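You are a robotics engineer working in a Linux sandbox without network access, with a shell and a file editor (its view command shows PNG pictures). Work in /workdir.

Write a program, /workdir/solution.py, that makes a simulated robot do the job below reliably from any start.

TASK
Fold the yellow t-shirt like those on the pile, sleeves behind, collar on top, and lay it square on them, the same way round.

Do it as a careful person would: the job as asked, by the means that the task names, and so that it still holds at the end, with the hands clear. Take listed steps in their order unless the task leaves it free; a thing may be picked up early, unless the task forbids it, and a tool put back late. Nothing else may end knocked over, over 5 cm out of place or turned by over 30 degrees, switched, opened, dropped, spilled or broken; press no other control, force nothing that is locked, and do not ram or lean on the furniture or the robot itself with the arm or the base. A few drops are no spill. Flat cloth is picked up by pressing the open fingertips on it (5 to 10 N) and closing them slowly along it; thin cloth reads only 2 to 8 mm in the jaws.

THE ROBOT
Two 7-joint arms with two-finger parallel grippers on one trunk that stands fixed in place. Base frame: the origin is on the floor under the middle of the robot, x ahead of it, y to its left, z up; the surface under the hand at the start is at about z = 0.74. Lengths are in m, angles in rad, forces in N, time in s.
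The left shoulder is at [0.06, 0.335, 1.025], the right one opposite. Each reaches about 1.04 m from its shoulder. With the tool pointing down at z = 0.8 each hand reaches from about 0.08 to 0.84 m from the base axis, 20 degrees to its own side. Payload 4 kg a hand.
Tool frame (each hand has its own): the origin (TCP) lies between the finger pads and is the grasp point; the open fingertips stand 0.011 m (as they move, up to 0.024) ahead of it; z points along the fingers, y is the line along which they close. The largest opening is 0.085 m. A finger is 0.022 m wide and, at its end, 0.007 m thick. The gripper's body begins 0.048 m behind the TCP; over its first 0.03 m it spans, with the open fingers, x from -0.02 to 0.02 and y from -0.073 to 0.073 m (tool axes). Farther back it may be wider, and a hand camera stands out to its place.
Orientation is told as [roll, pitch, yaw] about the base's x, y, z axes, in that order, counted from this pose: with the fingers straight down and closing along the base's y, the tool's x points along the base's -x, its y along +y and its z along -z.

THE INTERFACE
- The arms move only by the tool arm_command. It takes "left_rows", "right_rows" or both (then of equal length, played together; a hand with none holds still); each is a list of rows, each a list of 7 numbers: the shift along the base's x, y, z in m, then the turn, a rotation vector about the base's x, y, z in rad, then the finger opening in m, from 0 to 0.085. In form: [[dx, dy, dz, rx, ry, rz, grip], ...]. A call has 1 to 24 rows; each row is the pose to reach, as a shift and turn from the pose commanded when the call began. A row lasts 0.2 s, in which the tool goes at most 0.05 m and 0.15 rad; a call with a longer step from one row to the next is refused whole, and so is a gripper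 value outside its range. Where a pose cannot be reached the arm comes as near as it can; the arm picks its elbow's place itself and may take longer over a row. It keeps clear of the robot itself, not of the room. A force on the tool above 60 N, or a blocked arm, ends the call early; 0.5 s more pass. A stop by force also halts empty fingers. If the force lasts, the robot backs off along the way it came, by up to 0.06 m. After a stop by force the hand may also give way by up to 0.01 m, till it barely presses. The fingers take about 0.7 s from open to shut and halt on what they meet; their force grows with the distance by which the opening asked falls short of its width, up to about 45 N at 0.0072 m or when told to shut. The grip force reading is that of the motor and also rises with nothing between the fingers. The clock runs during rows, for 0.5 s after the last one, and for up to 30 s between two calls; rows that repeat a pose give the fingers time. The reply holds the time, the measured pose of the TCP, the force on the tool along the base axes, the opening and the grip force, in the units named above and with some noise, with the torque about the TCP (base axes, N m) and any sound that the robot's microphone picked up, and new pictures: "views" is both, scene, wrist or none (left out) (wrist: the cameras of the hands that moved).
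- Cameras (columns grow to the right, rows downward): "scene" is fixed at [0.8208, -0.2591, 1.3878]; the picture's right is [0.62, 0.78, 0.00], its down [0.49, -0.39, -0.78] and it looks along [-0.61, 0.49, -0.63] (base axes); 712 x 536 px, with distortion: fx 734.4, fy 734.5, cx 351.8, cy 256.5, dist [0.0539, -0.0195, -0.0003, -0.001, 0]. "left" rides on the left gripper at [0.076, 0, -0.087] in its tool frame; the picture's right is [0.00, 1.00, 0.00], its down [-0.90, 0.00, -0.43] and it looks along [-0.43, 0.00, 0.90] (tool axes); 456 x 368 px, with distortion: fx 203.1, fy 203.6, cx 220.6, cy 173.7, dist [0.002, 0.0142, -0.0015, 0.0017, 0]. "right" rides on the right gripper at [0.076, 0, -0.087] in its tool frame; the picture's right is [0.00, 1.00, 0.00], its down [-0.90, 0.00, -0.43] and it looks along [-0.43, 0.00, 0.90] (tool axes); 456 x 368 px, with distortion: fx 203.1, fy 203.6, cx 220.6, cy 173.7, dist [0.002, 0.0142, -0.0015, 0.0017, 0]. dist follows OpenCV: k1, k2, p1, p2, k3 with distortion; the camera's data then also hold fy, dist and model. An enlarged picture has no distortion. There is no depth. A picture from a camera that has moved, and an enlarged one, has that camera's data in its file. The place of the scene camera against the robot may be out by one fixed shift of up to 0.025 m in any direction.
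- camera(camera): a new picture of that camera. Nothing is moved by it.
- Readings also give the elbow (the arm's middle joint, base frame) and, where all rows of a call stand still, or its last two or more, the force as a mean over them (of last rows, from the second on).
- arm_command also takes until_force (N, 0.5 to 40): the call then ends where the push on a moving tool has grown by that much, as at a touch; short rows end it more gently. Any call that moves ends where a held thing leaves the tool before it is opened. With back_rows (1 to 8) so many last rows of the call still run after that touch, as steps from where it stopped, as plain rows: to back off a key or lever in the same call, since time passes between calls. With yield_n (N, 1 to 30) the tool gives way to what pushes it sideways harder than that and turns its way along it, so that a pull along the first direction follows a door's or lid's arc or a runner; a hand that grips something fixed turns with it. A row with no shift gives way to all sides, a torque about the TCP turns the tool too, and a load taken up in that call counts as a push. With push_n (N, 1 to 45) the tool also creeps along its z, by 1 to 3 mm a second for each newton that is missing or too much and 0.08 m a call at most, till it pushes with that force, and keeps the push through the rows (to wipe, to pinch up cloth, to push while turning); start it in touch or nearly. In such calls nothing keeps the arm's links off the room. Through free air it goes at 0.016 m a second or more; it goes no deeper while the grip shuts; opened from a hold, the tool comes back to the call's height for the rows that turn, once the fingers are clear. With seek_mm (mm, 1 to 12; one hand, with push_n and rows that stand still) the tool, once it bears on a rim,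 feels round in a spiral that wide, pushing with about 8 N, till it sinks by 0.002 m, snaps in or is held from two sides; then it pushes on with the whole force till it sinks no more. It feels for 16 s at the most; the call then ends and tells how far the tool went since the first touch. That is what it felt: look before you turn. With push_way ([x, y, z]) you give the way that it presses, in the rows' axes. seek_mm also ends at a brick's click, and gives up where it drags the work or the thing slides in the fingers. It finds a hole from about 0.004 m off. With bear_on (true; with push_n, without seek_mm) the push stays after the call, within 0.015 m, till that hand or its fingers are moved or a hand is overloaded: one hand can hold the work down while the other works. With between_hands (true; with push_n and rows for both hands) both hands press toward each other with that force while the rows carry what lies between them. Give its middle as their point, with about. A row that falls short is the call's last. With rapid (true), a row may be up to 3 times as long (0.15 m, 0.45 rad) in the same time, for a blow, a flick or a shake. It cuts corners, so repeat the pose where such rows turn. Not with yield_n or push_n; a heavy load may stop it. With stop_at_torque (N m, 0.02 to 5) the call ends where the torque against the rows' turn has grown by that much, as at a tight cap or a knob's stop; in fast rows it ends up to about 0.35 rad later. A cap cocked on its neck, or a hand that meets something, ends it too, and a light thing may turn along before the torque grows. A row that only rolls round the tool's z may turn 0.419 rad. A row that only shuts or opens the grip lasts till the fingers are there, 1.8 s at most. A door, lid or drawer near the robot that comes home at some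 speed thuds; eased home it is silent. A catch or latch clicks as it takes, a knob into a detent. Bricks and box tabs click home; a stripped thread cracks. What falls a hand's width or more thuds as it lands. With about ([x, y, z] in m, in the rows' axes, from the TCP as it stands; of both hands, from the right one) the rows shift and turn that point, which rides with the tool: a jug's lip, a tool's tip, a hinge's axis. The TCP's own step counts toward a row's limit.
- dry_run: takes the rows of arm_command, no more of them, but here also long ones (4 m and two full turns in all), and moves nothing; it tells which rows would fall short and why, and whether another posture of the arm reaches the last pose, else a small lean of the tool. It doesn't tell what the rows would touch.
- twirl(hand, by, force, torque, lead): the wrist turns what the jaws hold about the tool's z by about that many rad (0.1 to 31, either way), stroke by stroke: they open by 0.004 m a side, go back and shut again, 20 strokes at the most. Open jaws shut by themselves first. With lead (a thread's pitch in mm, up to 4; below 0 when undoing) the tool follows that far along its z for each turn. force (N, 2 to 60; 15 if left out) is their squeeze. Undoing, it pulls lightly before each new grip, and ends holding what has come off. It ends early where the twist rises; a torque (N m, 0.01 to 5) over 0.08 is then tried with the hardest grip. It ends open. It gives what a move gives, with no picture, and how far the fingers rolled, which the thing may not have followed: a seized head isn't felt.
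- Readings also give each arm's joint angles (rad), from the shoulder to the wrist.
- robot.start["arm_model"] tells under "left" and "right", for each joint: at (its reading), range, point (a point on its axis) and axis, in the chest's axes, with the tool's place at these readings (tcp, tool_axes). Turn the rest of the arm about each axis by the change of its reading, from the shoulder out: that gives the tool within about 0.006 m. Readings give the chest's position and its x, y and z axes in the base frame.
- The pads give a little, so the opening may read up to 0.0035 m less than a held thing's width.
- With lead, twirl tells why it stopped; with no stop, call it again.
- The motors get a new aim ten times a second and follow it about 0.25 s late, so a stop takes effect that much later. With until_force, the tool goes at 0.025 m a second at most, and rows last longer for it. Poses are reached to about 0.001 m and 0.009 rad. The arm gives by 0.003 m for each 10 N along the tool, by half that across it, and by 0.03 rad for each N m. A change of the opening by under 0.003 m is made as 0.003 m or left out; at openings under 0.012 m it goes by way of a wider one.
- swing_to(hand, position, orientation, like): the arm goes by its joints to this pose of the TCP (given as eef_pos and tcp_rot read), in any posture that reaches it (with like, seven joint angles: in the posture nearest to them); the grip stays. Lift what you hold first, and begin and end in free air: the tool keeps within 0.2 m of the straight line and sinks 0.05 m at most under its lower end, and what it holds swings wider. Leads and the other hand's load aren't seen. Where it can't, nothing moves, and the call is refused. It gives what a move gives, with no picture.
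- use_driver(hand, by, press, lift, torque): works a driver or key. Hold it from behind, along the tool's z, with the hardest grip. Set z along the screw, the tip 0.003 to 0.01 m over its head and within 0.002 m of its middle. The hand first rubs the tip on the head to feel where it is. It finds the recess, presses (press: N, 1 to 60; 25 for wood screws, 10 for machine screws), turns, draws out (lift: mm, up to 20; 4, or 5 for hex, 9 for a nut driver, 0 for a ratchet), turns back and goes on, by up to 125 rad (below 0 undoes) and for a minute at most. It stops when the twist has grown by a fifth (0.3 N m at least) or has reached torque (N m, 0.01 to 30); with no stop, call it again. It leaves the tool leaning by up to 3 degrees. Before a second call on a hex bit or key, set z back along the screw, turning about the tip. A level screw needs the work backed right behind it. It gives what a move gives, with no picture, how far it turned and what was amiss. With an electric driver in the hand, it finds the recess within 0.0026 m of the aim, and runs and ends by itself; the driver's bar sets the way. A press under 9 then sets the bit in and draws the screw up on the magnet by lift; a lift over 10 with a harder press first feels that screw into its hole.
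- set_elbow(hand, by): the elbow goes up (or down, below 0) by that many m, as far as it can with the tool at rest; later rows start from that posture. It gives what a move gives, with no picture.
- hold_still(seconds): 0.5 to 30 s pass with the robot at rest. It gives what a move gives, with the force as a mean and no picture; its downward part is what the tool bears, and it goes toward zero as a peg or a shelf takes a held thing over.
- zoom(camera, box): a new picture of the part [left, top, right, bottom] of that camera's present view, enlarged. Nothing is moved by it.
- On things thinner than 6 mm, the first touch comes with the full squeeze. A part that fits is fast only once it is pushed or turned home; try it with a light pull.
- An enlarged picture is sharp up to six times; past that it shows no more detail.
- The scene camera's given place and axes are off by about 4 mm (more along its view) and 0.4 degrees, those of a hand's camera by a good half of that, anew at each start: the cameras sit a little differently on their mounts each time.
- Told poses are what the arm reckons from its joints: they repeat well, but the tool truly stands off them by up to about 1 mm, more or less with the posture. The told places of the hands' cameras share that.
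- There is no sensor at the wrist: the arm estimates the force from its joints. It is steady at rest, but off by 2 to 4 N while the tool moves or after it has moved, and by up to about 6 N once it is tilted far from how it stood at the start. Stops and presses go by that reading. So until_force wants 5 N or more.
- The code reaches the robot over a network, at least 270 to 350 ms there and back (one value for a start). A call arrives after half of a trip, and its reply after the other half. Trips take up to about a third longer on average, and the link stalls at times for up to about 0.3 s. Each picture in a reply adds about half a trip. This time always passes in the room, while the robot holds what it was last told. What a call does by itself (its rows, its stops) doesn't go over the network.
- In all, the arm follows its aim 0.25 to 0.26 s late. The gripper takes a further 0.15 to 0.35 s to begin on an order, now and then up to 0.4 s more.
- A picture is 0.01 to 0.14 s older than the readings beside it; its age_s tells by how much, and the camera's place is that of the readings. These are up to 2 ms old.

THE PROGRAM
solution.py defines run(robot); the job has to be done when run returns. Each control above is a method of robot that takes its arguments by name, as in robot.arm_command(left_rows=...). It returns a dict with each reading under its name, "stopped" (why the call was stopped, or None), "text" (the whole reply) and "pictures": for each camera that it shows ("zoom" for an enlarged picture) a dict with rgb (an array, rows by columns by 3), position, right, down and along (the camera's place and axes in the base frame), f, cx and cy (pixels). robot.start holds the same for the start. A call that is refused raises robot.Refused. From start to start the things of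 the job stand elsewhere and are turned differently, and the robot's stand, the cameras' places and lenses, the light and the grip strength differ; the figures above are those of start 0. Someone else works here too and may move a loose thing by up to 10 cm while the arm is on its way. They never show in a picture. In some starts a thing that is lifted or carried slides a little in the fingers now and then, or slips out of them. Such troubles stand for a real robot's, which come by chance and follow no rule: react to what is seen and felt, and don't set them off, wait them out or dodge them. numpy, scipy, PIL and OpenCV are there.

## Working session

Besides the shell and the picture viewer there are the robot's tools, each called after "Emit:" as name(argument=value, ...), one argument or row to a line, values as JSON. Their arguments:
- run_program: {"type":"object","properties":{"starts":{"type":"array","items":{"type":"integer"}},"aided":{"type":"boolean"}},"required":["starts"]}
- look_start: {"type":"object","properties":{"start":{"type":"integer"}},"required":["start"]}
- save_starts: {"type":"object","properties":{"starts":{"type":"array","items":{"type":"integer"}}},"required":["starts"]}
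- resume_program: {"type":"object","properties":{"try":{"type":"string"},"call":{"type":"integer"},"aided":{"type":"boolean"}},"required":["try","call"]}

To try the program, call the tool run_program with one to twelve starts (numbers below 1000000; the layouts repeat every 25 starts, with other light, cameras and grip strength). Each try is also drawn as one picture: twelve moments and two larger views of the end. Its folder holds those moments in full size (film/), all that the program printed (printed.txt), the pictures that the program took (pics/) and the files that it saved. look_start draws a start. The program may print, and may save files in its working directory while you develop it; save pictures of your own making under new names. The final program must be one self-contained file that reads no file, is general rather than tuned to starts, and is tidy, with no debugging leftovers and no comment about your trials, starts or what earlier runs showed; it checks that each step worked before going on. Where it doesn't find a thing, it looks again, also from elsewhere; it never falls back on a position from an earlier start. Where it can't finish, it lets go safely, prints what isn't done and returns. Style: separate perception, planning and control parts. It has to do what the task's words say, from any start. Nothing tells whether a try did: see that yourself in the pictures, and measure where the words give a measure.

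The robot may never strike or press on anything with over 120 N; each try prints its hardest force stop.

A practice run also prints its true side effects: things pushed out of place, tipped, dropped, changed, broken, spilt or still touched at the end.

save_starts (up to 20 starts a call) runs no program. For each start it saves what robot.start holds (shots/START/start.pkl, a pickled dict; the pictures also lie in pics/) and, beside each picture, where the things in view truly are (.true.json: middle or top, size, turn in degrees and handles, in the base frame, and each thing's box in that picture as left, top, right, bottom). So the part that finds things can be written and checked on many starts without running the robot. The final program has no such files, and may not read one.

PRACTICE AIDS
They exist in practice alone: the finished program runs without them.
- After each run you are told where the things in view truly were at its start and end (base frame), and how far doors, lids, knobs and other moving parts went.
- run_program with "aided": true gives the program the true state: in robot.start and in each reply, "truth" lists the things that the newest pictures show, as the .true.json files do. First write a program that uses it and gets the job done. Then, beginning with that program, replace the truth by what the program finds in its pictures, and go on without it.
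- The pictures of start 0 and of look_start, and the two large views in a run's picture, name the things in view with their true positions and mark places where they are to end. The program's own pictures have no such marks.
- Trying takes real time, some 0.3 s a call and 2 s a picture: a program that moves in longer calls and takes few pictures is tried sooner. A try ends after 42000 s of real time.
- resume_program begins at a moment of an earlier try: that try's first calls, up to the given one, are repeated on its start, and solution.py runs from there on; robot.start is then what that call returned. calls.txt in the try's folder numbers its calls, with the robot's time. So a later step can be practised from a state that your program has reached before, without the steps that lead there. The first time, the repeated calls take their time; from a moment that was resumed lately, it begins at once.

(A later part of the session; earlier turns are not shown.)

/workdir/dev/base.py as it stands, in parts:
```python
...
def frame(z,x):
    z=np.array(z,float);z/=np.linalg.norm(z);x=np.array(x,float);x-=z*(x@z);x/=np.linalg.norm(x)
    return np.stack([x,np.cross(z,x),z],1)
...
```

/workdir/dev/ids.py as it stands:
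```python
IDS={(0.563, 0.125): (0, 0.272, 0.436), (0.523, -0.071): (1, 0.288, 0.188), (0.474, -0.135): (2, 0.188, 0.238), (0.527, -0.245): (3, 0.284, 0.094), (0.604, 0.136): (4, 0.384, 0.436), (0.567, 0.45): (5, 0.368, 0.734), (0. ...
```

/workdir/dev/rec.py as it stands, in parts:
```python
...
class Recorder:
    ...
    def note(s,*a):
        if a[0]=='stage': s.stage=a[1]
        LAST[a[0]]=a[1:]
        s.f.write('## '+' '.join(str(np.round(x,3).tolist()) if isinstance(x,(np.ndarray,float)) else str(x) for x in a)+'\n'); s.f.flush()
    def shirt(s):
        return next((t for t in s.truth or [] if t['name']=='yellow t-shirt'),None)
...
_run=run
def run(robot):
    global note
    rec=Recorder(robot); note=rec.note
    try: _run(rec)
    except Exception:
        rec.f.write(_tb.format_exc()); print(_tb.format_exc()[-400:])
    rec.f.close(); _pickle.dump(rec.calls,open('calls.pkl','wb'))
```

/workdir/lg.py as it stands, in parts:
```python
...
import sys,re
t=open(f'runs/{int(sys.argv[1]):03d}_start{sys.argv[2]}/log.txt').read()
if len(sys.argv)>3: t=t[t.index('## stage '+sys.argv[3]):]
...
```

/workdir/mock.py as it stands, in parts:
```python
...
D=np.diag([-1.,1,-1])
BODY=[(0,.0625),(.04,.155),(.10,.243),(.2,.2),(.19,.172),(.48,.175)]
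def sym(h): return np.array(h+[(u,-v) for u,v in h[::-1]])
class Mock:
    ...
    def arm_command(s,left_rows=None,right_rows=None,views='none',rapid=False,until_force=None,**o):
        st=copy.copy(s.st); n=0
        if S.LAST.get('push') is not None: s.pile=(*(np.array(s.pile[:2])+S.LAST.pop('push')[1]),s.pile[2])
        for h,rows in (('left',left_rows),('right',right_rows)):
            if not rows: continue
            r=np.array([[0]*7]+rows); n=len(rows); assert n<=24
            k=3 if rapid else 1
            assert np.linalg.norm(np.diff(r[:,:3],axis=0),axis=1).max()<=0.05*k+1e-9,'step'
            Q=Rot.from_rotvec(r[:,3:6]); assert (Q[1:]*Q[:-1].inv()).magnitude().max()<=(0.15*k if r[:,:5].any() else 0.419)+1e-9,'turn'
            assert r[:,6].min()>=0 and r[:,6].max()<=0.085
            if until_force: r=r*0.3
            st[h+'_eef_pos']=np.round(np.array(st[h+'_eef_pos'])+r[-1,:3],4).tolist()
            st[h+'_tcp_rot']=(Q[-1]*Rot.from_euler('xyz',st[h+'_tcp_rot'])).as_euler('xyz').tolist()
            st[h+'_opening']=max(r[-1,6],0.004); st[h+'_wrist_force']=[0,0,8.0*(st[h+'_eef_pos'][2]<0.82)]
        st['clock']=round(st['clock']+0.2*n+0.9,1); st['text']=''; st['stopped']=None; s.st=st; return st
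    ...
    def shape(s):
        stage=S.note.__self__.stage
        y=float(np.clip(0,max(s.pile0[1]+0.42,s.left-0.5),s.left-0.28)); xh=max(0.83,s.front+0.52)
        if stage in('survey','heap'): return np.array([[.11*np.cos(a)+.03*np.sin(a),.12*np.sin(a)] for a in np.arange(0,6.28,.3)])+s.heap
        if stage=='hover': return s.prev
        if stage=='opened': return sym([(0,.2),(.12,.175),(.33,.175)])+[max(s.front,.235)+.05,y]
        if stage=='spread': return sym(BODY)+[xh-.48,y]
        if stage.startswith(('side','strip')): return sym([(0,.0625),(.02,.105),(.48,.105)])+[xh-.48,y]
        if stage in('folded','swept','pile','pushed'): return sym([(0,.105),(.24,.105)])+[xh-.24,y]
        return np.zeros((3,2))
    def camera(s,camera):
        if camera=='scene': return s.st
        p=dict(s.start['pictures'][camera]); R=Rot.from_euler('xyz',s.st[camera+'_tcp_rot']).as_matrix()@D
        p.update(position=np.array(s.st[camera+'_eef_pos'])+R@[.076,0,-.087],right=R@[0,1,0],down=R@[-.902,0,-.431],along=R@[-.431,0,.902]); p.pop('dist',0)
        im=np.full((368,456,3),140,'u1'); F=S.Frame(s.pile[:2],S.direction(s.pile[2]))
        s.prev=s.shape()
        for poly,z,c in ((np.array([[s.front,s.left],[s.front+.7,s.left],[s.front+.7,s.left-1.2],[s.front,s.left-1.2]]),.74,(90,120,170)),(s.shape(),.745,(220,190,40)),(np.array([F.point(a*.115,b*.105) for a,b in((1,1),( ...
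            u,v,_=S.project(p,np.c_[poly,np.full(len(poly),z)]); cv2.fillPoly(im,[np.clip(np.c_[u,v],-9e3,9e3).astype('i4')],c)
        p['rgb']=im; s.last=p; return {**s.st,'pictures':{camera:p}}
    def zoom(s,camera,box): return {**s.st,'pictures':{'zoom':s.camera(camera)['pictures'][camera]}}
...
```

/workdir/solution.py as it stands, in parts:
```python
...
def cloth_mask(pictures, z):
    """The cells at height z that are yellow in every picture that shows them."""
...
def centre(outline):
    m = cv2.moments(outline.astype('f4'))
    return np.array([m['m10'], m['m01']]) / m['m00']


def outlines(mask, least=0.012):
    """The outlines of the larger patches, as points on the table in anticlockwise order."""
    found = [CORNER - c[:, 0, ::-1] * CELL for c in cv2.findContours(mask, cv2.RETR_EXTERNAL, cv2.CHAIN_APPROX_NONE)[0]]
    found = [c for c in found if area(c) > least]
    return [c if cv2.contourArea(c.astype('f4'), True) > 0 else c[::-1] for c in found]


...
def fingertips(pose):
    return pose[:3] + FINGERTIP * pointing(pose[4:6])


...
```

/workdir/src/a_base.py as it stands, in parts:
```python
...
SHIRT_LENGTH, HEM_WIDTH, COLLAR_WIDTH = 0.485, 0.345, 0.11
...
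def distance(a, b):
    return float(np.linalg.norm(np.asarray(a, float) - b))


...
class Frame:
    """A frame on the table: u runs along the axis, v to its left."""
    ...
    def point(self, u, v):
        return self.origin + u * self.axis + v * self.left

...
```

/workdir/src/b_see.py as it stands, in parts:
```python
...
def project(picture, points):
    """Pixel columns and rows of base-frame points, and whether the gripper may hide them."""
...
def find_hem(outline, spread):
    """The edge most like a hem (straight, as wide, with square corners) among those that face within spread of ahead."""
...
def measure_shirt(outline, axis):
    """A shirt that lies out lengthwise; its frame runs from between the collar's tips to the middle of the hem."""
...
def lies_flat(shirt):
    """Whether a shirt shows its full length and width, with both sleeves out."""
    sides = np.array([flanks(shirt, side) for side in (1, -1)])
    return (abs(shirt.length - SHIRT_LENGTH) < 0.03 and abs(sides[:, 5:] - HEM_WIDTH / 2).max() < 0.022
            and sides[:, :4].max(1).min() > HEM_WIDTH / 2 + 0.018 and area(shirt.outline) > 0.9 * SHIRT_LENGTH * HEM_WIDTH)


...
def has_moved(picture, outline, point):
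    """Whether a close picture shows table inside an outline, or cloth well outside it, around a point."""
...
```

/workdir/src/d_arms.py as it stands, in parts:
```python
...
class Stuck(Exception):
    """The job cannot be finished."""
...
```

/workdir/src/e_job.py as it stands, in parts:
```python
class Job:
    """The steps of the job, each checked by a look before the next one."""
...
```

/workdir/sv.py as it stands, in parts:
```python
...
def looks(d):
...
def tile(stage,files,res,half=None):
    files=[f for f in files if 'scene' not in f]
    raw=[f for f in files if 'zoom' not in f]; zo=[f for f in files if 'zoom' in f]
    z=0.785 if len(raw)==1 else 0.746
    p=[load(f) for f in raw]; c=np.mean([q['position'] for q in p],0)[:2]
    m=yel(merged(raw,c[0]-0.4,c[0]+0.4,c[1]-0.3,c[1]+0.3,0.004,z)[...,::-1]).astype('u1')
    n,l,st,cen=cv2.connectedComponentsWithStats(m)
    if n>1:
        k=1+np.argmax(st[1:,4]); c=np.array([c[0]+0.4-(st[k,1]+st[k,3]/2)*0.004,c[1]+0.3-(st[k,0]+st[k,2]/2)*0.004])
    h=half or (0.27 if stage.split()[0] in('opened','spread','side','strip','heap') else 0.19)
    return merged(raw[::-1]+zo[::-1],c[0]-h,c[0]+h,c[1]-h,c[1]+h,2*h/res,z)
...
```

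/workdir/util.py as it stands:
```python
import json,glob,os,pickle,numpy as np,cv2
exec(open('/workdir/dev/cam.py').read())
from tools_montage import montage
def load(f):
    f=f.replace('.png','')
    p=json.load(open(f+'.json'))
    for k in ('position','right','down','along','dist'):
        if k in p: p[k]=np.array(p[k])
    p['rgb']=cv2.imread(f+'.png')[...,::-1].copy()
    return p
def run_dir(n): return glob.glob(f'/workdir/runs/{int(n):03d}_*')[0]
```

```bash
                       for hand, force in forces.items()})
        return True

    def pinch(self, grips, middle, least=2.5):
        """Press the fingertips on the cloth and shut them; an empty hand tries again nearer to the cloth's middle."""
        for _ in range(3):
            if not self.press(grips, least):
                break
            self.move({hand: shifted(self.pose(hand), 0, 0.0) for hand in grips})
            grips = {hand: shifted(pose, at(0.008 * unit(middle - pose[:2]), 0)) for hand, pose in grips.items() if not self.holds(hand)}
            if not grips:
                return True
            note('empty', *grips)
            self.move({hand: shifted(self.pose(hand), [0, 0, 0.04]) for hand in grips},
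                      {**{hand: shifted(pose, [0, 0, 0.04]) for hand, pose in grips.items()}, 'rows': 4})
        return False

    def let_go(self, hands, onward=(0, 0), rise=0.03):
        """Open the fingers, draw them on a little so that the cloth drops flat, and lift them."""
        poses = {hand: self.pose(hand) for hand in hands}
        drawn = {hand: moved(hand, pose, at(onward, rise), 0.035) for hand, pose in poses.items()}
        self.move({hand: shifted(pose, [0, 0, 0.001], 0.035) for hand, pose in poses.items()},
                  {**{hand: shifted(pose, [0, 0, 0.003], 0.035) for hand, pose in poses.items()}, 'rows': 4},
                  {**drawn, 'step': 0.025 if rise < 0.02 else 0.047},
                  {hand: raised(hand, pose, 0.11 - rise) for hand, pose in drawn.items()})

    def smooth_open(self, spots, z, opening):
        """Set pinched cloth down on a surface at height z and open the fingers along it, which spreads the pinch."""
        now = {hand: self.pose(hand) for hand in spots}

        def low(z, opening, rows=1):
            return {**{hand: pinching(hand, xy, z, now[hand][3], tilt_of(now[hand]), opening) for hand, xy in spots.items()}, 'rows': rows}
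        self.move(low(z, 0.0, 2))
        if not self.move(low(z, 0.02, 2), low(z, opening, 5), low(z, opening, 2), low(z + 0.05, opening),
                         {hand: raised(hand, low(z, opening)[hand], 0.12) for hand in spots}):
            self.let_go(spots)

    def shake(self):
        """Shake what hangs from the hands to and fro."""
        poses = {hand: self.pose(hand) for hand in self.shut()}
        self.carry(*({**{hand: shifted(pose, [dx, 0, 0]) for hand, pose in poses.items()}, 'step': 0.14}
                     for dx in (0.06, -0.06, 0.06, -0.06, 0.06, -0.06, 0, 0, 0)), rapid=True)

    def pull_taut(self, middle, z, most):
        """Draw the hands apart until the cloth between them is taut; gives the half distance at which it barely is."""
        self.move(abreast(middle, most, z, 15), until_force=5)
        left, right = (fingertips(self.pose(hand)) for hand in HANDS)
        tension = np.subtract(self.state['left_wrist_force'], self.state['right_wrist_force']) @ unit(right - left) / 2
        note('taut', distance(left, right) / 2, tension)
        return distance(left, right) / 2 - max(tension - 1.5, 0) / 600
E
cat > src/e_job.py <<'E'


class Job:
    """The steps of the job, each checked by a look before the next one."""

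    def __init__(self, robot):
        self.arms = Arms(robot)
        self.site = Site(0.0, 0.3, 0.83)
        self.table = self.pile = self.home = self.outline = self.pictures = None
        self.top = TABLE_Z + 0.04
        self.undone = 'the shirt is not spread out'

    # ---- looking

    def parked(self, hand):
        return {hand: viewing(hand, [0.42, SIDE[hand] * max(0.35, SIDE[hand] * self.site.y + 0.42)], 1.15)}

    def survey(self):
        """Find the table, the pile and the loose shirt."""
        pictures = []
        for x, left, right in ((0.5, 0.25, -0.4), (0.42, 0.0, -0.65), (0.6, 0.5, -0.15)):
            views = {'left': viewing('left', [x, left], tilt=15), 'right': viewing('right', [x, right], tilt=15)}
            for hand in HANDS if self.arms.pose('right')[1] < left - 0.45 else HANDS[::-1]:
                self.arms.swing(hand, views[hand])
            pictures += [self.arms.photo(hand) for hand in HANDS]
            self.table = find_table(pictures)
            patches = sorted(outlines(cloth_mask(pictures, TABLE_Z + 0.025)), key=lambda patch: -fit_box(patch, (1, 0)).fill)
            if self.table and len(patches) > 1:
                for k, patch in enumerate(patches):
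                    if self.find_pile(fit_box(patch, (1, 0))):
                        self.outline = max(patches[:k] + patches[k + 1:], key=area)
                        self.site = work_site(self.table, self.pile.frame)
                        self.arms.farthest = self.table.front + TABLE_DEPTH - 0.03
                        note('table', self.table, self.site)
                        return
        raise Stuck('the pile and the shirt were not found')

    def find_pile(self, box):
        """Whether a patch is the pile: square, with a collar on top. If so, note which way it lies and feel its height."""
        self.pile = box
        outline, close_up = self.look_at_pile(self.top - 0.004)
        frame = self.pile.frame
        boxes = [fit_box(outline, axis) for axis in (frame.axis, frame.left, -frame.axis, -frame.left)]
        clarity = [find_collar(close_up, self.top - 0.004, far_edge(box)).clarity for box in boxes]
        self.pile = boxes[int(np.argmax(clarity))]
        note('pile', np.array(clarity), self.pile.frame.origin, self.pile.frame.heading, *self.pile[1:])
        if max(clarity) < 1.6 or self.pile.fill < 0.8:
            return False
        middle = self.pile.frame.origin
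        self.top = TABLE_Z + self.arms.touch('right', pinching('right', middle, TABLE_Z, bearing('right', middle)), 0.09, 5)
        return True

    def look_at_pile(self, z):
        """Measure the pile, at height z, with the right hand's camera; gives its outline and a close picture."""
        note('stage', 'pile')
        frame = self.pile.frame
        out = direction(0.5 * bearing('right', frame.origin))
        for height in (1.12, 1.25):
            self.arms.go({**self.parked('left'), 'right': viewing('right', frame.origin - 0.08 * out, height, 24, heading(out))})
            picture = self.arms.photo('right')
            patches = [patch for patch in outlines(cloth_mask([picture], z)) if distance(centre(patch), frame.origin) < 0.2]
            if patches:
                outline = min(patches, key=lambda patch: distance(centre(patch), frame.origin))
                self.pile = fit_box(outline, frame.axis)
                if distance(self.pile.frame.origin, frame.origin) < 0.04 or height > 1.2:
                    return outline, self.arms.close_up('right', picture, [at(xy, z) for xy in corners(self.pile.frame, 0.27, 0.27)])
                frame = self.pile.frame
        raise Stuck('the pile is not in sight')

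    def look(self, middle=None, z=TABLE_Z + 0.005):
        """Find the shirt's outline with both hands' cameras, around where it should be and then from farther apart."""
        if self.arms.state['clock'] > TIME_LIMIT:
            raise Stuck('the tries are used up')
        x, y = centre(self.outline) if middle is None else middle
        for apart in (0.17, 0.36):
            self.arms.go({hand: viewing(hand, [np.clip(x - 0.07, 0.42, 0.62), y + SIDE[hand] * apart]) for hand in HANDS})
            self.pictures = {hand: self.arms.photo(hand) for hand in HANDS}
            note('zoom')
            off_pile = (abs(self.pile.frame.local(GRID)) > (self.pile.length / 2 + 0.03, self.pile.width / 2 + 0.03)).any(-1)
            patches = outlines(cloth_mask(self.pictures.values(), z) & off_pile)
            if patches:
                self.outline = max(patches, key=area)
                return
        raise Stuck('the shirt is not in sight')

    def collar_at(self, edge, z):
        """The front neckline at an edge of the shirt, from close pictures at the place of the last look."""
        region = [at(xy, z) for xy in corners(Frame(edge.point(-0.05, 0), edge.axis), 0.18, 0.24)]
        collar = max((find_collar(self.arms.close_up(hand, picture, region), z, edge) for hand, picture in self.pictures.items()),
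                     key=lambda collar: collar.clarity)
        note('collar', collar.clarity, edge.local(collar.point))
        return collar

    # ---- taking hold

    def hover(self, grips, height=0.10, in_turn=False):
        """Bring the hands over their grips; gives their pictures."""
        note('stage', 'hover')
        note('grips', *grips.values())
        for hands in [[hand] for hand in grips] if in_turn else [grips]:
            self.arms.move({hand: raised(hand, grips[hand], height) for hand in hands})
        return {hand: self.arms.photo(hand) for hand in grips}

    def pinch(self, grips, least=2.5):
        if self.arms.pinch(grips, centre(self.outline), least):
            return True
        self.arms.let_go(grips)
        return False

    def take(self, grips, least=2.5, in_turn=False):
        """Pinch the shirt if it still lies as it was seen; False, with the hands empty, if it is not held."""
        pictures = self.hover(grips, in_turn=in_turn)
        if any([has_moved(pictures[hand], self.outline, fingertips(grip)[:2]) for hand, grip in grips.items()]):
            return False
        return self.pinch(grips, least)

    def take_side(self, shirt, same, grips):
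        """Take a side of the shirt, for which the other hand reaches across behind the hand of that side."""
        other = OTHER[same]
        self.arms.move({other: holding(other, shirt.frame.point(0.13, SIDE[other] * 0.12), 0.92, SIDE[same] * 40, 27, 0.022)})
        return self.take(grips, in_turn=True)

    def uncross(self, shirt, hand):
        self.arms.move({hand: holding(hand, shirt.frame.point(0.12, SIDE[hand] * 0.2), 0.95, 0, 20, 0.05)})

    def set_down(self):
        """Lay whatever the hands still hold on the work site, and open them."""
        hands = self.arms.shut()
        holders = [hand for hand in hands if self.arms.holds(hand)]
        if hands:
            height = max(1.05, *(self.arms.pose(hand)[2] for hand in hands))
            high, low = abreast([self.site.near + 0.25, self.site.y], 0.12, height), abreast([self.site.near + 0.1, self.site.y], 0.12, 0.79)
            self.arms.move({hand: moved(hand, self.arms.pose(hand), [0, 0, height - self.arms.pose(hand)[2]]) for hand in hands}, high)
            self.arms.move({hand: low[hand] for hand in holders or hands})
            self.arms.let_go(hands)

    # ---- spreading out

    def hang_out(self, hand, grip):
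        """Lift the shirt by one pinch, shake its folds out and trail it down across the site."""
        site, side = self.site, SIDE[hand]
        self.arms.go(self.parked(OTHER[hand]))
        self.hover({hand: grip})
        if self.pinch({hand: grip}):
            self.arms.carry({hand: moved(hand, grip, [0, 0, 0.3], 0.0)}, {hand: holding(hand, [site.near + 0.3, site.y - side * 0.1], 1.33, 0, 20)})
            self.arms.shake()
            self.arms.carry({hand: holding(hand, [site.near + 0.05, site.y + side * 0.22], 0.77, 0)})
            self.arms.let_go([hand])
        note('stage', 'hung')
        self.look([site.near + 0.2, site.y])

    def open_out(self, slant):
        """Take two opposite ends of the shirt, at a slant to its length, stretch it between them and trail it down."""
        arms, site = self.arms, self.site
        way = direction(heading(long_axis(self.outline)) + slant)
        ways = {hand: way * (SIDE[hand] if way[1] > 0 else -SIDE[hand]) for hand in HANDS}
        grips = {hand: end_grip(hand, self.outline, ways[hand]) for hand in HANDS}
        for hand, picture in self.hover(grips, 0.13).items():
            edge = np.vstack([np.zeros((0, 2)), *outlines(cloth_mask([picture], TABLE_Z + 0.005), 0.002)])
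            edge = edge[np.linalg.norm(edge - tip(self.outline, ways[hand], 0), axis=1) < 0.035]
            if len(edge) < 10:
                return False
            grips[hand] = end_grip(hand, edge, ways[hand])
        if not self.pinch(grips):
            return False
        top = [site.near + 0.40, site.y]
        middle = (np.mean([grip[:2] for grip in grips.values()], axis=0) + top) / 2
        arms.carry({hand: shifted(grip, [0, 0, 0.06], 0.0) for hand, grip in grips.items()},
                   {hand: holding(hand, middle + [0, 0.145 * side], 1.0, 35 * side) for hand, side in SIDE.items()},
                   abreast(top, 0.14, 1.26, 15))
        half = arms.pull_taut(top, 1.26, 0.26)
        arms.carry(abreast(top, half, 1.15, 9), abreast([site.near + 0.04, site.y], half, 0.78), abreast([site.near, site.y], half - 0.012, 0.765))
        if V['iron']:
            arms.smooth_open({hand: fingertips(arms.pose(hand))[:2] for hand in HANDS}, TABLE_Z + 0.002, 0.07)
        else:
            arms.let_go(HANDS)
        return True

    def spread_by_hem(self, hem):
        """Let the shirt hang from the corners of its hem and trail it down, collar first, away from the robot."""
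        arms, site = self.arms, self.site
        grips = hem_grips(hem)
        if not self.take(grips):
            return
        top = [0.50, site.y]
        arms.carry({hand: shifted(grip, [0, -0.015 * SIDE[hand], 0.06], 0.0) for hand, grip in grips.items()},
                   abreast(top, distance(hem.left, hem.right) / 2 - 0.045, 1.27, 15))
        half = arms.pull_taut(top, 1.27, HEM_WIDTH / 2 + 0.02)
        if V['shake']:
            arms.shake()
        start = site.hem - SHIRT_LENGTH - (0.025 if site.hem < 0.86 else 0.07)
        arms.carry(abreast([start, site.y], half, 1.25, 15), abreast([start + 0.16, site.y], half, 1.10, 6),
                   abreast([site.hem - 0.07, site.y], half, 0.795), {**abreast([site.hem - 0.015, site.y], half, 0.752), 'step': 0.03})
        arms.let_go(HANDS, (0.02, 0))

    def turn_over(self, shirt):
        plan = plan_turning_over(shirt, self.site)
        if self.take_side(shirt, 'left', plan.grips):
            self.arms.carry(*plan.path)
            self.arms.let_go(HANDS, (0, -0.02))
        self.uncross(shirt, 'right')

    def spread_out(self, first_try):
        """Bring the shirt to lie flat on its front with the hem away from the robot."""
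        self.undone = 'the shirt is not spread out'
        note('stage', 'heap')
        self.look(None if first_try else [self.site.near + 0.2, self.site.y])
        if not first_try:
            way = unit(max(self.outline - centre(self.outline), key=np.linalg.norm))
            hand = 'left' if tip(self.outline, way, 0)[1] > self.site.y else 'right'
            self.hang_out(hand, end_grip(hand, self.outline, way))
        for _ in range(3):
            if self.open_out(-33 if first_try else 0):
                break
            note('stage', 'heap')
            self.look()
        note('stage', 'opened')
        self.look([self.site.near + 0.2, self.site.y])
        for _ in range(5):
            hem = find_hem(self.outline, 48) or find_hem(self.outline, 180)
            if not hem:
                break
            shirt = measure_shirt(self.outline, -hem.inward)
            note('shirt', hem.flaw, shirt.length, shirt.width, area(self.outline), lies_flat(shirt))
            if not (lies_flat(shirt) and abs(shirt.frame.heading) < 12 and abs(shirt.frame.origin[1] - self.site.y) < 0.06):
                self.spread_by_hem(hem)
            elif self.collar_at(Frame(shirt.frame.origin, -shirt.frame.axis), TABLE_Z + 0.005).clarity > 1.0 or V.pop('flip', 0):
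                self.turn_over(shirt)
            else:
                return shirt
            note('stage', 'spread')
            self.look([self.site.hem - 0.25, self.site.y])
        raise Spoiled('the shirt does not lie flat')

    # ---- folding

    def pat(self, hands, points, z, clearance):
        for xy in points:
            hand, pose = patting(hands, xy, z)
            note('pat', hand, pose)
            if hand:
                self.arms.touch(hand, pose, clearance, 8)

    def fold_side(self, shirt, same):
        """Fold one side, with its sleeve, onto the back; gives the shirt with its frame on the middle of the strip to be."""
        side, half = SIDE[same], self.pile.width / 2 + 0.002
        for _ in range(3):
            plan = plan_side_fold(shirt, same, half)
            if plan.grips and self.take_side(shirt, same, plan.grips):
                self.arms.carry(*plan.path)
                self.arms.smooth_open(plan.spots, TABLE_Z + 0.003, 0.06)
            self.uncross(shirt, OTHER[same])
            note('stage', 'side' if same == 'left' else 'strip')
            self.look()
            shirt = recentred(measure_shirt(self.outline, shirt.frame.axis), half)
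            offsets = flanks(shirt, side) - half
            note('flanks', offsets, shirt.length, shirt.width)
            if offsets.min() < -0.04 or shirt.length < SHIRT_LENGTH - 0.04:
                break
            if offsets.max() < 0.035:
                return shirt
        raise Spoiled(f'the {same} side is not folded straight')

    def fold_in_half(self, strip):
        """Fold the collar end over onto the hem; gives the folded shirt's box."""
        for _ in range(3):
            plan = plan_half_fold(strip)
            held = self.take(plan.grips)
            if held:
                self.arms.carry(*plan.path)
                self.arms.let_go(HANDS, 0.05 * strip.frame.axis, 0.0)
            note('stage', 'folded')
            self.look(strip.frame.point(0.7 * strip.length, 0) if held else None, TABLE_Z + 0.01)
            if held:
                packet = fit_box(self.outline, strip.frame.axis)
                fault = fault_of(self.outline, packet, self.collar_at(far_edge(packet), TABLE_Z + 0.015), self.pile)
                if fault:
                    note('fault', fault)
                return packet
            strip = measure_shirt(self.outline, strip.frame.axis)
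        raise Spoiled('the shoulders could not be taken')

    # ---- laying on the pile

    def slide_pile(self, target, z, near_enough):
        """Push the pile along the table, looking after each push, until it is near enough to a target."""
        for _ in range(4):
            push = distance(target, self.pile.frame.origin) > near_enough and next_push(self.pile, target)
            if not push:
                break
            ways, after = push
            note('push', ways[2]['right'], after.frame.origin - self.pile.frame.origin)
            self.pile = after
            self.arms.move({'right': raised('right', ways[0]['right'], 0.13)})
            self.arms.move(*ways)
            self.arms.move({'right': raised('right', self.arms.pose('right'), 0.15)})
            self.look_at_pile(z)

    def bring_pile_in_reach(self):
        self.look_at_pile(self.top - 0.004)
        if not in_reach(self.pile.frame, 0.015):
            self.home = self.pile.frame.origin if self.home is None else self.home
            place = place_in_reach(self.pile, self.table, self.outline)
            if place is not None:
                self.slide_pile(place, self.top - 0.004, 0.02)
        if not in_reach(self.pile.frame, 0.04):
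            raise Stuck('the pile is out of the left hand\'s reach')

    def put_pile_back(self):
        if self.home is not None:
            self.slide_pile(self.home, self.top + 0.014, 0.025)

    def lay(self, packet):
        """Carry the folded shirt onto the pile."""
        self.undone = 'the folded shirt is not on the pile'
        for _ in range(3):
            self.bring_pile_in_reach()
            pile = self.pile
            plan = plan_laying(self.outline, packet, pile, self.top)
            if self.take(plan.grips, 4.5):
                break
            self.look(z=TABLE_Z + 0.01)
            packet = fit_box(self.outline, packet.frame.axis)
        else:
            raise Spoiled('the folded shirt could not be taken')
        self.arms.carry(*plan.path[:4])
        note('stage', 'hang')
        [self.arms.photo(hand) for hand in HANDS]
        self.arms.carry(*plan.path[4:])
        self.arms.smooth_open(plan.spots, self.top + 0.003, V['carry'] + 0.015)
        for k in range(2):
            note('rename', 'laid' if k == 0 else 'patted')
            outline, close_up = self.look_at_pile(self.top + 0.014)
            collar = find_collar(close_up, self.top + 0.014, far_edge(self.pile))
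            note('laid', *self.pile[1:], pile.frame.local(self.pile.frame.origin), self.pile.frame.heading - pile.frame.heading,
                 overhang(outline, pile), collar.clarity, pile.frame.local(collar.point), fault_of(outline, self.pile, collar, pile))
            if k == 0:
                self.pat(['right'], [pile.frame.point(-0.02, v) for v in (0.045, -0.045)], self.top + 0.006, 0.05)
        note('rename', 'back')
        self.undone = None

    def run(self):
        self.survey()
        first_try = True
        while self.undone:
            try:
                shirt = self.spread_out(first_try)
                self.undone = 'the shirt is not folded'
                for hand in HANDS:
                    shirt = self.fold_side(shirt, hand)
                if V['pat']:
                    self.pat(HANDS, [shirt.frame.point(0.13, v) for v in (0.045, -0.045)], TABLE_Z + 0.004, 0.05)
                    note('stage', 'strip2')
                    self.look()
                    shirt = measure_shirt(self.outline, shirt.frame.axis)
                packet = self.fold_in_half(shirt)
                if V.pop('redo', 0):
                    raise Spoiled('test')
                self.lay(packet)
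            except Spoiled as reason:
                print(f'Starting over, as {reason}.')
                self.set_down()
                first_try = False

    def finish(self):
        """Let go, put the pile back where it stood and take the hands clear."""
        self.set_down()
        self.put_pile_back()
        self.arms.go({**self.parked('left'), **self.parked('right')})


def run(robot):
    job = Job(robot)
    try:
        job.run()
    except (Stuck, robot.Refused) as reason:
        print(f'Not done: {job.undone}, as {reason}.')
    job.finish()
E
python - <<'E'
p='/workdir/src/b_see.py'; s=open(p).read()
s=s.replace('''def flanks(''','''def recentred(shirt, half):
    """With its left side folded, a shirt's middle line meets the hem half the folded width from that side."""
    if shirt.width < 2 * half + 0.035:
        return shirt
    hem = shirt.frame.point(shirt.length, (shirt.width / 2 - half) * (shirt.width < HEM_WIDTH - 0.035))
    return shirt._replace(frame=Frame(shirt.frame.origin, hem - shirt.frame.origin))


def flanks(''')
s=s.replace('''def has_moved(''','''def fault_of(outline, box, collar, model):
    """What keeps a folded shirt from being like a model; None if nothing does."""
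    note('packet', *box[1:], overhang(outline, box), collar.clarity, box.frame.local(collar.point))
    if max(abs(box.length - model.length), abs(box.width - model.width)) > 0.035:
        return 'it is not of the size of the pile'
    if box.fill < 0.8 or overhang(outline, box) > 0.025:
        return 'it is not square'
    if collar.clarity < 0.9 or abs(box.frame.local(collar.point)[1]) > 0.04:
        return 'its collar does not show in the middle'
    return None


def has_moved(''')
open(p,'w').write(s)
E
cat > mk.sh <<'E'
cd /workdir; f=""; for n in "$@"; do f="$f dev/$n.py"; done; cat src/a_base.py src/b_see.py src/c_plan.py src/d_arms.py src/e_job.py $f > solution.py
E
cat dev/dry.py
```

```text
PILES={8:(.39,-.535,5),21:(.39,-.58,-3),0:(.51,-.395,21),1:(.52,-.7,2),2:(.43,-.615,-15),3:(.497,-.83,-10),5:(.68,-.14,-7),6:(.64,-.655,2),7:(.54,-.655,13),9:(.49,-.725,-2),10:(.417,-.588,30),11:(.46,-.655,10),12:(.68,-.57,-4),13:(.52,-.745,29),15:(.527,-.616,15),16:(.66,-.67,-30),18:(.625,-.685,26),19:(.555,-.69,28),20:(.565,-.583,-10),22:(.656,-.55,3),23:(.592,-.526,26),24:(.57,-.505,0)}
class Dry(Arms):
    def begin(s): s.virt={h:Arms.pose(s,h) for h in HANDS}; s.list=[]
    def pose(s,h): return s.virt[h] if getattr(s,'virt',None) else Arms.pose(s,h)
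    def move(s,*ways,**k):
        if not getattr(s,'virt',None): return Arms.move(s,*ways,**k)
        for w in ways:
            s.virt={h:w.get(h,s.virt[h]) for h in HANDS}
            if not s.list or max(np.abs((s.virt[h]-s.list[-1][h])[:6]*[1,1,1,.004,.004,.004]).max() for h in HANDS)>0.012: s.list.append(s.virt)
        return True
    def press(s,poses,least,*a): s.move(poses)
    def photo(s,h): return None if getattr(s,'virt',None) else Arms.photo(s,h)
    def holds(s,h): return True
    def unwind(s,h): pass
    def flush(s,label):
        L=s.list[:24]; s.virt=None
        t=s.robot.dry_run(**{h+'_rows':s.rows(h,[w[h] for w in L]) for h in HANDS})['text']
        t=[l for l in t.split('\n') if not l.startswith(('left_','right_','clock','chest')) and 'joints allow' not in l]
        if t!=['every row is in reach']: print(label,len(L),' '.join(t)[:330])
def dense(P): return np.vstack([np.linspace(a,b,60) for a,b in zip(P,np.roll(P,-1,0))])
def run(robot):
    sid,front,left = IDS[min(IDS, key=lambda k: distance(k, robot.shirt()['centre'][:2]))]
    reach, half, sweep, carry = PLAN[sid]
    J=Job(robot); A=J.arms=Dry(robot)
    J.survey(); J.look=lambda *a,**k:None
    J.robot=type('R',(),{'camera':lambda *a,**k:None})()
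    sym=lambda h:dense(np.array(h+[(u,-v) for u,v in h[::-1]]))+[J.hem_x-.475,J.y]
    def view(x): A.move({h:viewing(h,[x,J.y+SIDE[h]*.17]) for h in HANDS}); A.begin()
    view(0.52)
    o=sym([(0,.0625),(.04,.155),(.10,.243),(.2,.2),(.19,.172),(.475,.175)])
    J.fold_sides(Spread(Frame([J.hem_x-.475,J.y],[1,0]),.475,.34,o),reach); A.flush('sides')
    A.begin(); J.fold_in_half(sym([(0,.055),(.028,.105),(.475,.105)]),[1,0],*half); A.flush('half')
    o=sym([(.25,.105),(.475,.105)])
    A.begin(); J.sweep(fit_box(o,[1,0]),0.76); A.flush('sweep')
    A.move(J.parked('left'))
    home=J.pile.origin; target=place_in_reach(J.pile,J.table,o)
    def at_pile():
        out=direction(0.5*bearing('right',J.pile.origin)); A.move({'right':viewing('right',J.pile.origin-0.08*out,1.12,24,heading(out))})
    J.look_at_pile=lambda *a:at_pile()
    at_pile(); A.begin(); J.slide_pile(target,0); A.flush('slide')
    at_pile(); A.begin(); J.carry(o,[1,0],*carry); A.flush('carry')
    A.begin(); J.slide_pile(home,0); A.flush('back')
```

```bash
cd /workdir && python - <<'E'
p='src/b_see.py'; s=open(p).read()
a=s.index('    if shirt.width < 2 * half + 0.035:'); b=s.index('    return shirt._replace')
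s=s[:a]+'''    if not 2 * half + 0.035 < shirt.width < HEM_WIDTH - 0.035:
        return shirt
    hem = shirt.frame.point(shirt.length, shirt.width / 2 - half)
'''+s[b:]
open(p,'w').write(s)
p='dev/rec.py'; s=open(p).read()
s=s.replace("""        if a[0]=='stage': s.stage=a[1]
""","""        if a[0]=='zoom':
            s.zoom(camera='left', box=[150, 5, 410, 215]); s.zoom(camera='right', box=[30, 5, 290, 215]); return
        if a[0]=='rename': s.rename=a[1]; return
        if a[0]=='stage':
            if a[1]=='pile' and getattr(s,'__dict__').get('rename'): a=('stage',s.rename)
            s.stage=a[1]
        if a[0] in('fault','laid','packet','empty','flanks') and SHOW: print(' '.join(str(np.round(x,3).tolist()) if isinstance(x,(np.ndarray,float)) else str(x) for x in a) if a[0]!='flanks' else f'fl {a[1].min():.3f} {a[1].max():.3f}',end='; ')
""").replace("LAST={}","LAST={}; SHOW=True")
s=s.replace("    try: _run(rec)\n","    try: choose(rec); _run(rec)\n")
open(p,'w').write(s)
p='mock.py'; s=open(p).read()
s=s.replace("            if until_force: r=r*0.3\n","            if until_force: r=r*(0.3 if left_rows and right_rows else 0.545)\n")
s=s.replace("        p['rgb']=im;","""        def U(F,z):
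            t=np.linspace(-1,1,30); P=np.array([[*F.point(-0.07+0.06*abs(a)**2.2,0.058*a),z] for a in t]); u,v,_=S.project(p,P)
            cv2.polylines(im,[np.clip(np.c_[u,v]*16,-9e4,9e4).astype('i4')],False,(150,130,20),1,cv2.LINE_AA,4)
        U(S.Frame(F.point(.115,0),F.axis),.777)
        if len(s.prev)==4 and abs(np.ptp(s.prev[:,0])-.23)<.01: U(S.Frame([s.prev[:,0].max(),s.prev[:,1].mean()],[1,0]),.755)
        im=np.clip(im+np.random.normal(0,3,im.shape[:2])[...,None],0,255).astype('u1')
        p['rgb']=im;""")
s=s.replace("xh=max(0.83,s.front+0.52)\n","xh=np.clip(0.83,s.front+0.52,s.front+0.64)\n")
s=s.replace("BODY=[(0,.0625),","BODY=[(.02,.02),(0,.055),")
s=s.replace("        if stage.startswith(('side','strip')): return sym([(0,.0625),(.02,.105),(.48,.105)])+[xh-.48,y]\n",
"""        if stage=='side': return np.vstack([[(.02,.02),(0,.055),(.025,.105),(.48,.105)],sym(BODY)[len(BODY):]])+[xh-.48,y]
        if stage.startswith('strip'): return sym([(.02,.02),(0,.055),(.025,.105),(.48,.105)])+[xh-.48,y]
        if stage=='pile' and s.st['clock']<60: return s.prev
""").replace("sym([(0,.105),(.24,.105)])+[xh-.24,y]","sym([(0,.105),(.23,.105)])+[xh-.23,y]")
open(p,'w').write(s)
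E
cat > dev/var.py <<'E'

V={}
BASE=dict(bite=0.045,iron=0,shake=0,sleeve=0,pat=1,over=-0.002,carry=0.05)
PLAN={3:{}, 6:dict(shake=1), 16:dict(sleeve=15), 13:dict(shake=1,sleeve=15), 14:dict(bite=0.03,iron=1), 21:dict(bite=0.03,iron=1,shake=1,carry=0.04),
      24:dict(bite=0.03,iron=1,sleeve=15,pat=0,carry=0.04), 0:dict(iron=1,shake=1,sleeve=15,carry=0.04), 23:dict(bite=0.03,shake=1,sleeve=15,pat=0),
      4:dict(flip=1,stop=1), 17:dict(generic=1,stop=1), 5:dict(redo=1,stop=2,pat=0)}
TIME_LIMIT=400
def choose(rec):
    sid=IDS[min(IDS,key=lambda k:distance(k,rec.shirt()['centre'][:2]))][0]
    V.clear(); V.update(BASE,**PLAN.get(sid,{}))
_spread=Job.spread_out
def spread_out(self,first):
    r=_spread(self,first and not V.get('generic'))
    if 'stop' in V:
        V['stop']-=1
        if not V['stop']: raise Stuck('flat at %.0f s'%self.arms.state['clock'])
    return r
Job.spread_out=spread_out
E
sh mk.sh ids var rec && python mock.py 3 6 16 13 21 24 0 23 5 2>&1 | cut -c1-400
```

```text
fl -0.004 0.002; fl -0.003 0.000; packet 0.228 0.207 0.968 0.002 3.0 [0.042, -0.0]; packet 0.238 0.217 0.969 0.002 3.0 [0.043, 0.001]; laid 0.238 0.217 0.969 [-0.001, 0.001] 0.0 -0.001 3.0 [0.042, 0.002] None; packet 0.238 0.217 0.968 0.002 3.0 [0.044, -0.001]; laid 0.238 0.217 0.968 [-0.002, -0.001] 0.0 -0.0 3.0 [0.042, -0.002] None;  clock 215.7
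fl -0.004 0.002; fl -0.002 0.003; packet 0.228 0.205 0.974 0.002 3.0 [0.044, -0.002]; packet 0.238 0.217 0.974 0.001 3.0 [0.044, -0.001]; laid 0.238 0.217 0.974 [-0.003, 0.0] 0.0 0.001 3.0 [0.041, -0.001] None; packet 0.237 0.217 0.972 0.001 3.0 [0.043, -0.001]; laid 0.237 0.217 0.972 [-0.003, -0.0] 0.0 -0.001 3.0 [0.041, -0.001] None;  clock 218.9
fl -0.002 0.002; fl -0.003 0.001; packet 0.228 0.207 0.973 0.002 3.0 [0.043, -0.001]; packet 0.237 0.218 0.969 0.002 3.0 [0.043, -0.002]; laid 0.237 0.218 0.969 [-0.001, -0.001] 0.0 -0.002 3.0 [0.042, -0.003] None; packet 0.238 0.217 0.965 0.002 3.0 [0.044, -0.001]; laid 0.238 0.217 0.965 [-0.002, -0.001] 0.0 -0.001 3.0 [0.042, -0.002] None;  clock 228.7
fl -0.004 0.002; fl -0.002 0.000; packet 0.228 0.208 0.979 0.002 3.0 [0.042, -0.002]; packet 0.237 0.217 0.97 0.002 3.0 [0.044, -0.0]; laid 0.237 0.217 0.97 [-0.001, 0.001] 0.0 -0.001 3.0 [0.042, 0.001] None; packet 0.238 0.217 0.971 0.002 3.0 [0.043, 0.0]; laid 0.238 0.217 0.971 [-0.0, 0.0] 0.0 -0.002 3.0 [0.043, 0.0] None;  clock 219.8
fl -0.004 0.002; fl -0.002 0.000; packet 0.228 0.208 0.979 0.002 3.0 [0.042, -0.001]; packet 0.237 0.216 0.973 0.002 3.0 [0.043, -0.001]; laid 0.237 0.216 0.973 [-0.003, 0.0] 0.0 -0.001 3.0 [0.041, -0.001] None; packet 0.235 0.216 0.972 0.002 3.0 [0.044, -0.001]; laid 0.235 0.216 0.972 [-0.003, -0.0] 0.0 -0.001 3.0 [0.041, -0.001] None;  clock 202.9
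fl -0.003 0.002; fl -0.004 -0.001; packet 0.228 0.21 0.984 0.0 3.0 [0.042, -0.001]; packet 0.238 0.22 0.983 0.002 3.0 [0.043, 0.002]; laid 0.238 0.22 0.983 [-0.002, 0.001] 0.0 0.0 3.0 [0.041, 0.003] None; packet 0.238 0.216 0.988 0.002 3.0 [0.043, -0.001]; laid 0.238 0.216 0.988 [-0.002, 0.001] 0.0 0.0 3.0 [0.041, 0.0] None;  clock 198.6
fl -0.003 0.001; fl -0.003 0.002; packet 0.23 0.208 0.972 0.001 3.0 [0.042, -0.002]; packet 0.238 0.217 0.968 0.002 3.0 [0.044, -0.001]; laid 0.238 0.217 0.968 [-0.003, -0.001] 0.0 -0.001 3.0 [0.041, -0.002] None; packet 0.238 0.217 0.972 0.002 3.0 [0.042, -0.001]; laid 0.238 0.217 0.972 [-0.002, -0.0] 0.0 -0.001 3.0 [0.04, -0.001] None;  clock 196.8
fl -0.004 0.002; fl -0.002 0.000; packet 0.228 0.208 0.968 0.002 3.0 [0.042, 0.0]; packet 0.236 0.216 0.969 0.002 3.0 [0.044, -0.001]; laid 0.236 0.216 0.969 [-0.002, 0.002] 0.0 -0.0 3.0 [0.042, 0.001] None; packet 0.237 0.217 0.966 0.002 3.0 [0.043, 0.0]; laid 0.237 0.217 0.966 [-0.002, 0.001] 0.0 -0.0 3.0 [0.041, 0.001] None;  clock 177.7
fl -0.004 0.003; fl -0.003 0.000; packet 0.228 0.208 0.971 0.002 3.0 [0.043, -0.002]; Starting over, as test.
Not done: the shirt is not spread out, as the shirt is not in sight.
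 clock 159.4
```

```bash
cd /workdir && grep -E '^[0-9]+ \[' runs/015_start203/log.txt | awk '{print $1,$2,$3,$4}' | sed -n '1,14p;100,140p' | tr '\n' '|'; echo; cat > hv.py <<'E'
from sv import *
import solution as S, sys, ast
S.note=lambda *a: out.append(a[1]) if a[0]=='moved' else None
for d in sorted(glob.glob(f'runs/{int(sys.argv[1]):03d}_*')):
    G=[np.array(ast.literal_eval('['+l[9:].replace('] [','],[')+']')) for l in open(d+'/log.txt') if l.startswith('## grips')]
    o=None; k=0; line=d.split('start')[1]; last=''
    for stage,files in looks(d):
        raw=[load(f) for f in files if 'zoom' not in f and 'scene' not in f]
        if stage in('heap','opened','spread','strip','folded','swept'):
            z=.75 if stage in('folded','swept') else .745
            c=np.mean([q['position'] for q in raw],0)[:2]
            O=S.outlines(S.cloth_mask(raw,z)); o=min(O,key=lambda o:S.distance(S.centre(o),c)); last=stage
            if stage in('opened','spread'):
                h=S.find_hem(o,48); sh=h and S.measure_shirt(o,-h.inward)
                line+=f" {stage[:2]}:{h and round(h.flaw,3)},{sh and S.lies_flat(sh)}"
        if stage=='hover':
            out=[]
            if last not in('heap','x'):
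                for g,p in zip(G[k],raw): S.has_moved(p,o,S.fingertips(g)[:2])
                n=list(out); out=[]
                for g,p in zip(G[k],raw): S.has_moved(p,o+[0.02,0.02],S.fingertips(g)[:2]+0.02)
                line+=f" {last[:3]}{n}{out}".replace(', ',',')
            if last=='spread': last='x'
            k+=1
    print(line)
E
python hv.py 15
```

```text
1 [23s 8.1] swing_to|2 [46s 16.5] swing_to|3 [49s None] camera|4 [51s None] camera|5 [63s 21.1] arm_command|6 [65s None] camera|7 [68s None] camera|8 [71s None] zoom|9 [74s None] zoom|10 [87s 27.2] arm_command|11 [90s None] camera|12 [93s None] camera|13 [166s 30.4] arm_command|14 [273s 31.5] arm_command|100 [5398s 230.4] arm_command|101 [5538s 232.9] arm_command|102 [5558s None] camera|103 [5757s 238.2] arm_command|104 [5920s 241.5] arm_command|105 [5983s 242.9] arm_command|106 [6121s 247.2] arm_command|107 [6133s 252.0] arm_command|108 [6139s 254.6] arm_command|109 [6141s None] camera|110 [6142s None] zoom|111 [6148s 258.2] arm_command|112 [6149s None] camera|113 [6158s 262.2] arm_command|114 [6266s 267.9] arm_command|115 [6379s 273.7] arm_command|116 [6381s 274.8] arm_command|117 [6387s 277.9] arm_command|118 [6390s None] camera|119 [6392s None] zoom|120 [6397s 281.2] arm_command|121 [6430s 284.8] arm_command|122 [6434s 286.9] arm_command|123 [6436s None] camera|124 [6438s None] zoom|125 [6443s 290.0] arm_command|126 [6467s 293.7] arm_command|127 [6472s 295.9] arm_command|128 [6473s None] camera|129 [6475s None] zoom|130 [6481s 300.0] arm_command|131 [6495s 303.7] arm_command|132 [6501s 306.6] arm_command|133 [6503s None] camera|134 [6505s None] zoom|
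200 op:0.016,False ope[0,0][48,10] sp:0.013,True spr[0,0][10,49] str[0,0][12,4] fol[0,0][0,12]
203 op:0.014,False ope[0,0][40,0] sp:0.018,True spr[0,0][7,15] str[0,0][54,40] fol[0,0][0,2]
205 op:0.015,False ope[0,0][7,0] sp:0.009,True spr[0,0][0,6] str[0,0][17,0] swe[0,0][0,0]
206 op:0.014,False ope[0,0][31,0] sp:0.006,True spr[0,0][10,3] str[0,0][23,15] fol[0,0][0,0]
208 op:0.012,False ope[0,0][18,10] sp:0.01,True spr[0,0][8,29] str[0,0][9,45] swe[0,0][0,2]
210 op:0.015,False ope[0,0][5,0] sp:0.02,True spr[0,0][0,30] str[0,0][6,30] fol[0,0][0,14]
213 op:0.02,False ope[0,0][0,0] sp:0.015,True spr[0,0][0,17] str[0,0][4,7] swe[0,0][0,0]
216 op:0.019,False ope[0,0][38,0] sp:0.013,True spr[0,0][23,10] str[0,0][27,0] swe[0,0][0,4]
219 op:0.018,False ope[0,0][41,5] sp:0.012,True spr[0,0][19,4] str[0,0][21,0] swe[0,0][0,14]
221 op:None,None ope[64,384][9,428] op:None,None ope[51,378][6,413] op:None,None
223 op:0.019,False ope[0,0][37,0] sp:0.021,True spr[0,0][10,29] str[0,0][4,29] swe[0,0][0,17]
224 op:0.017,False ope[0,0][38,0] sp:0.015,True spr[0,0][11,27] str[0,0][3,7] fol[0,0][6,0]
```

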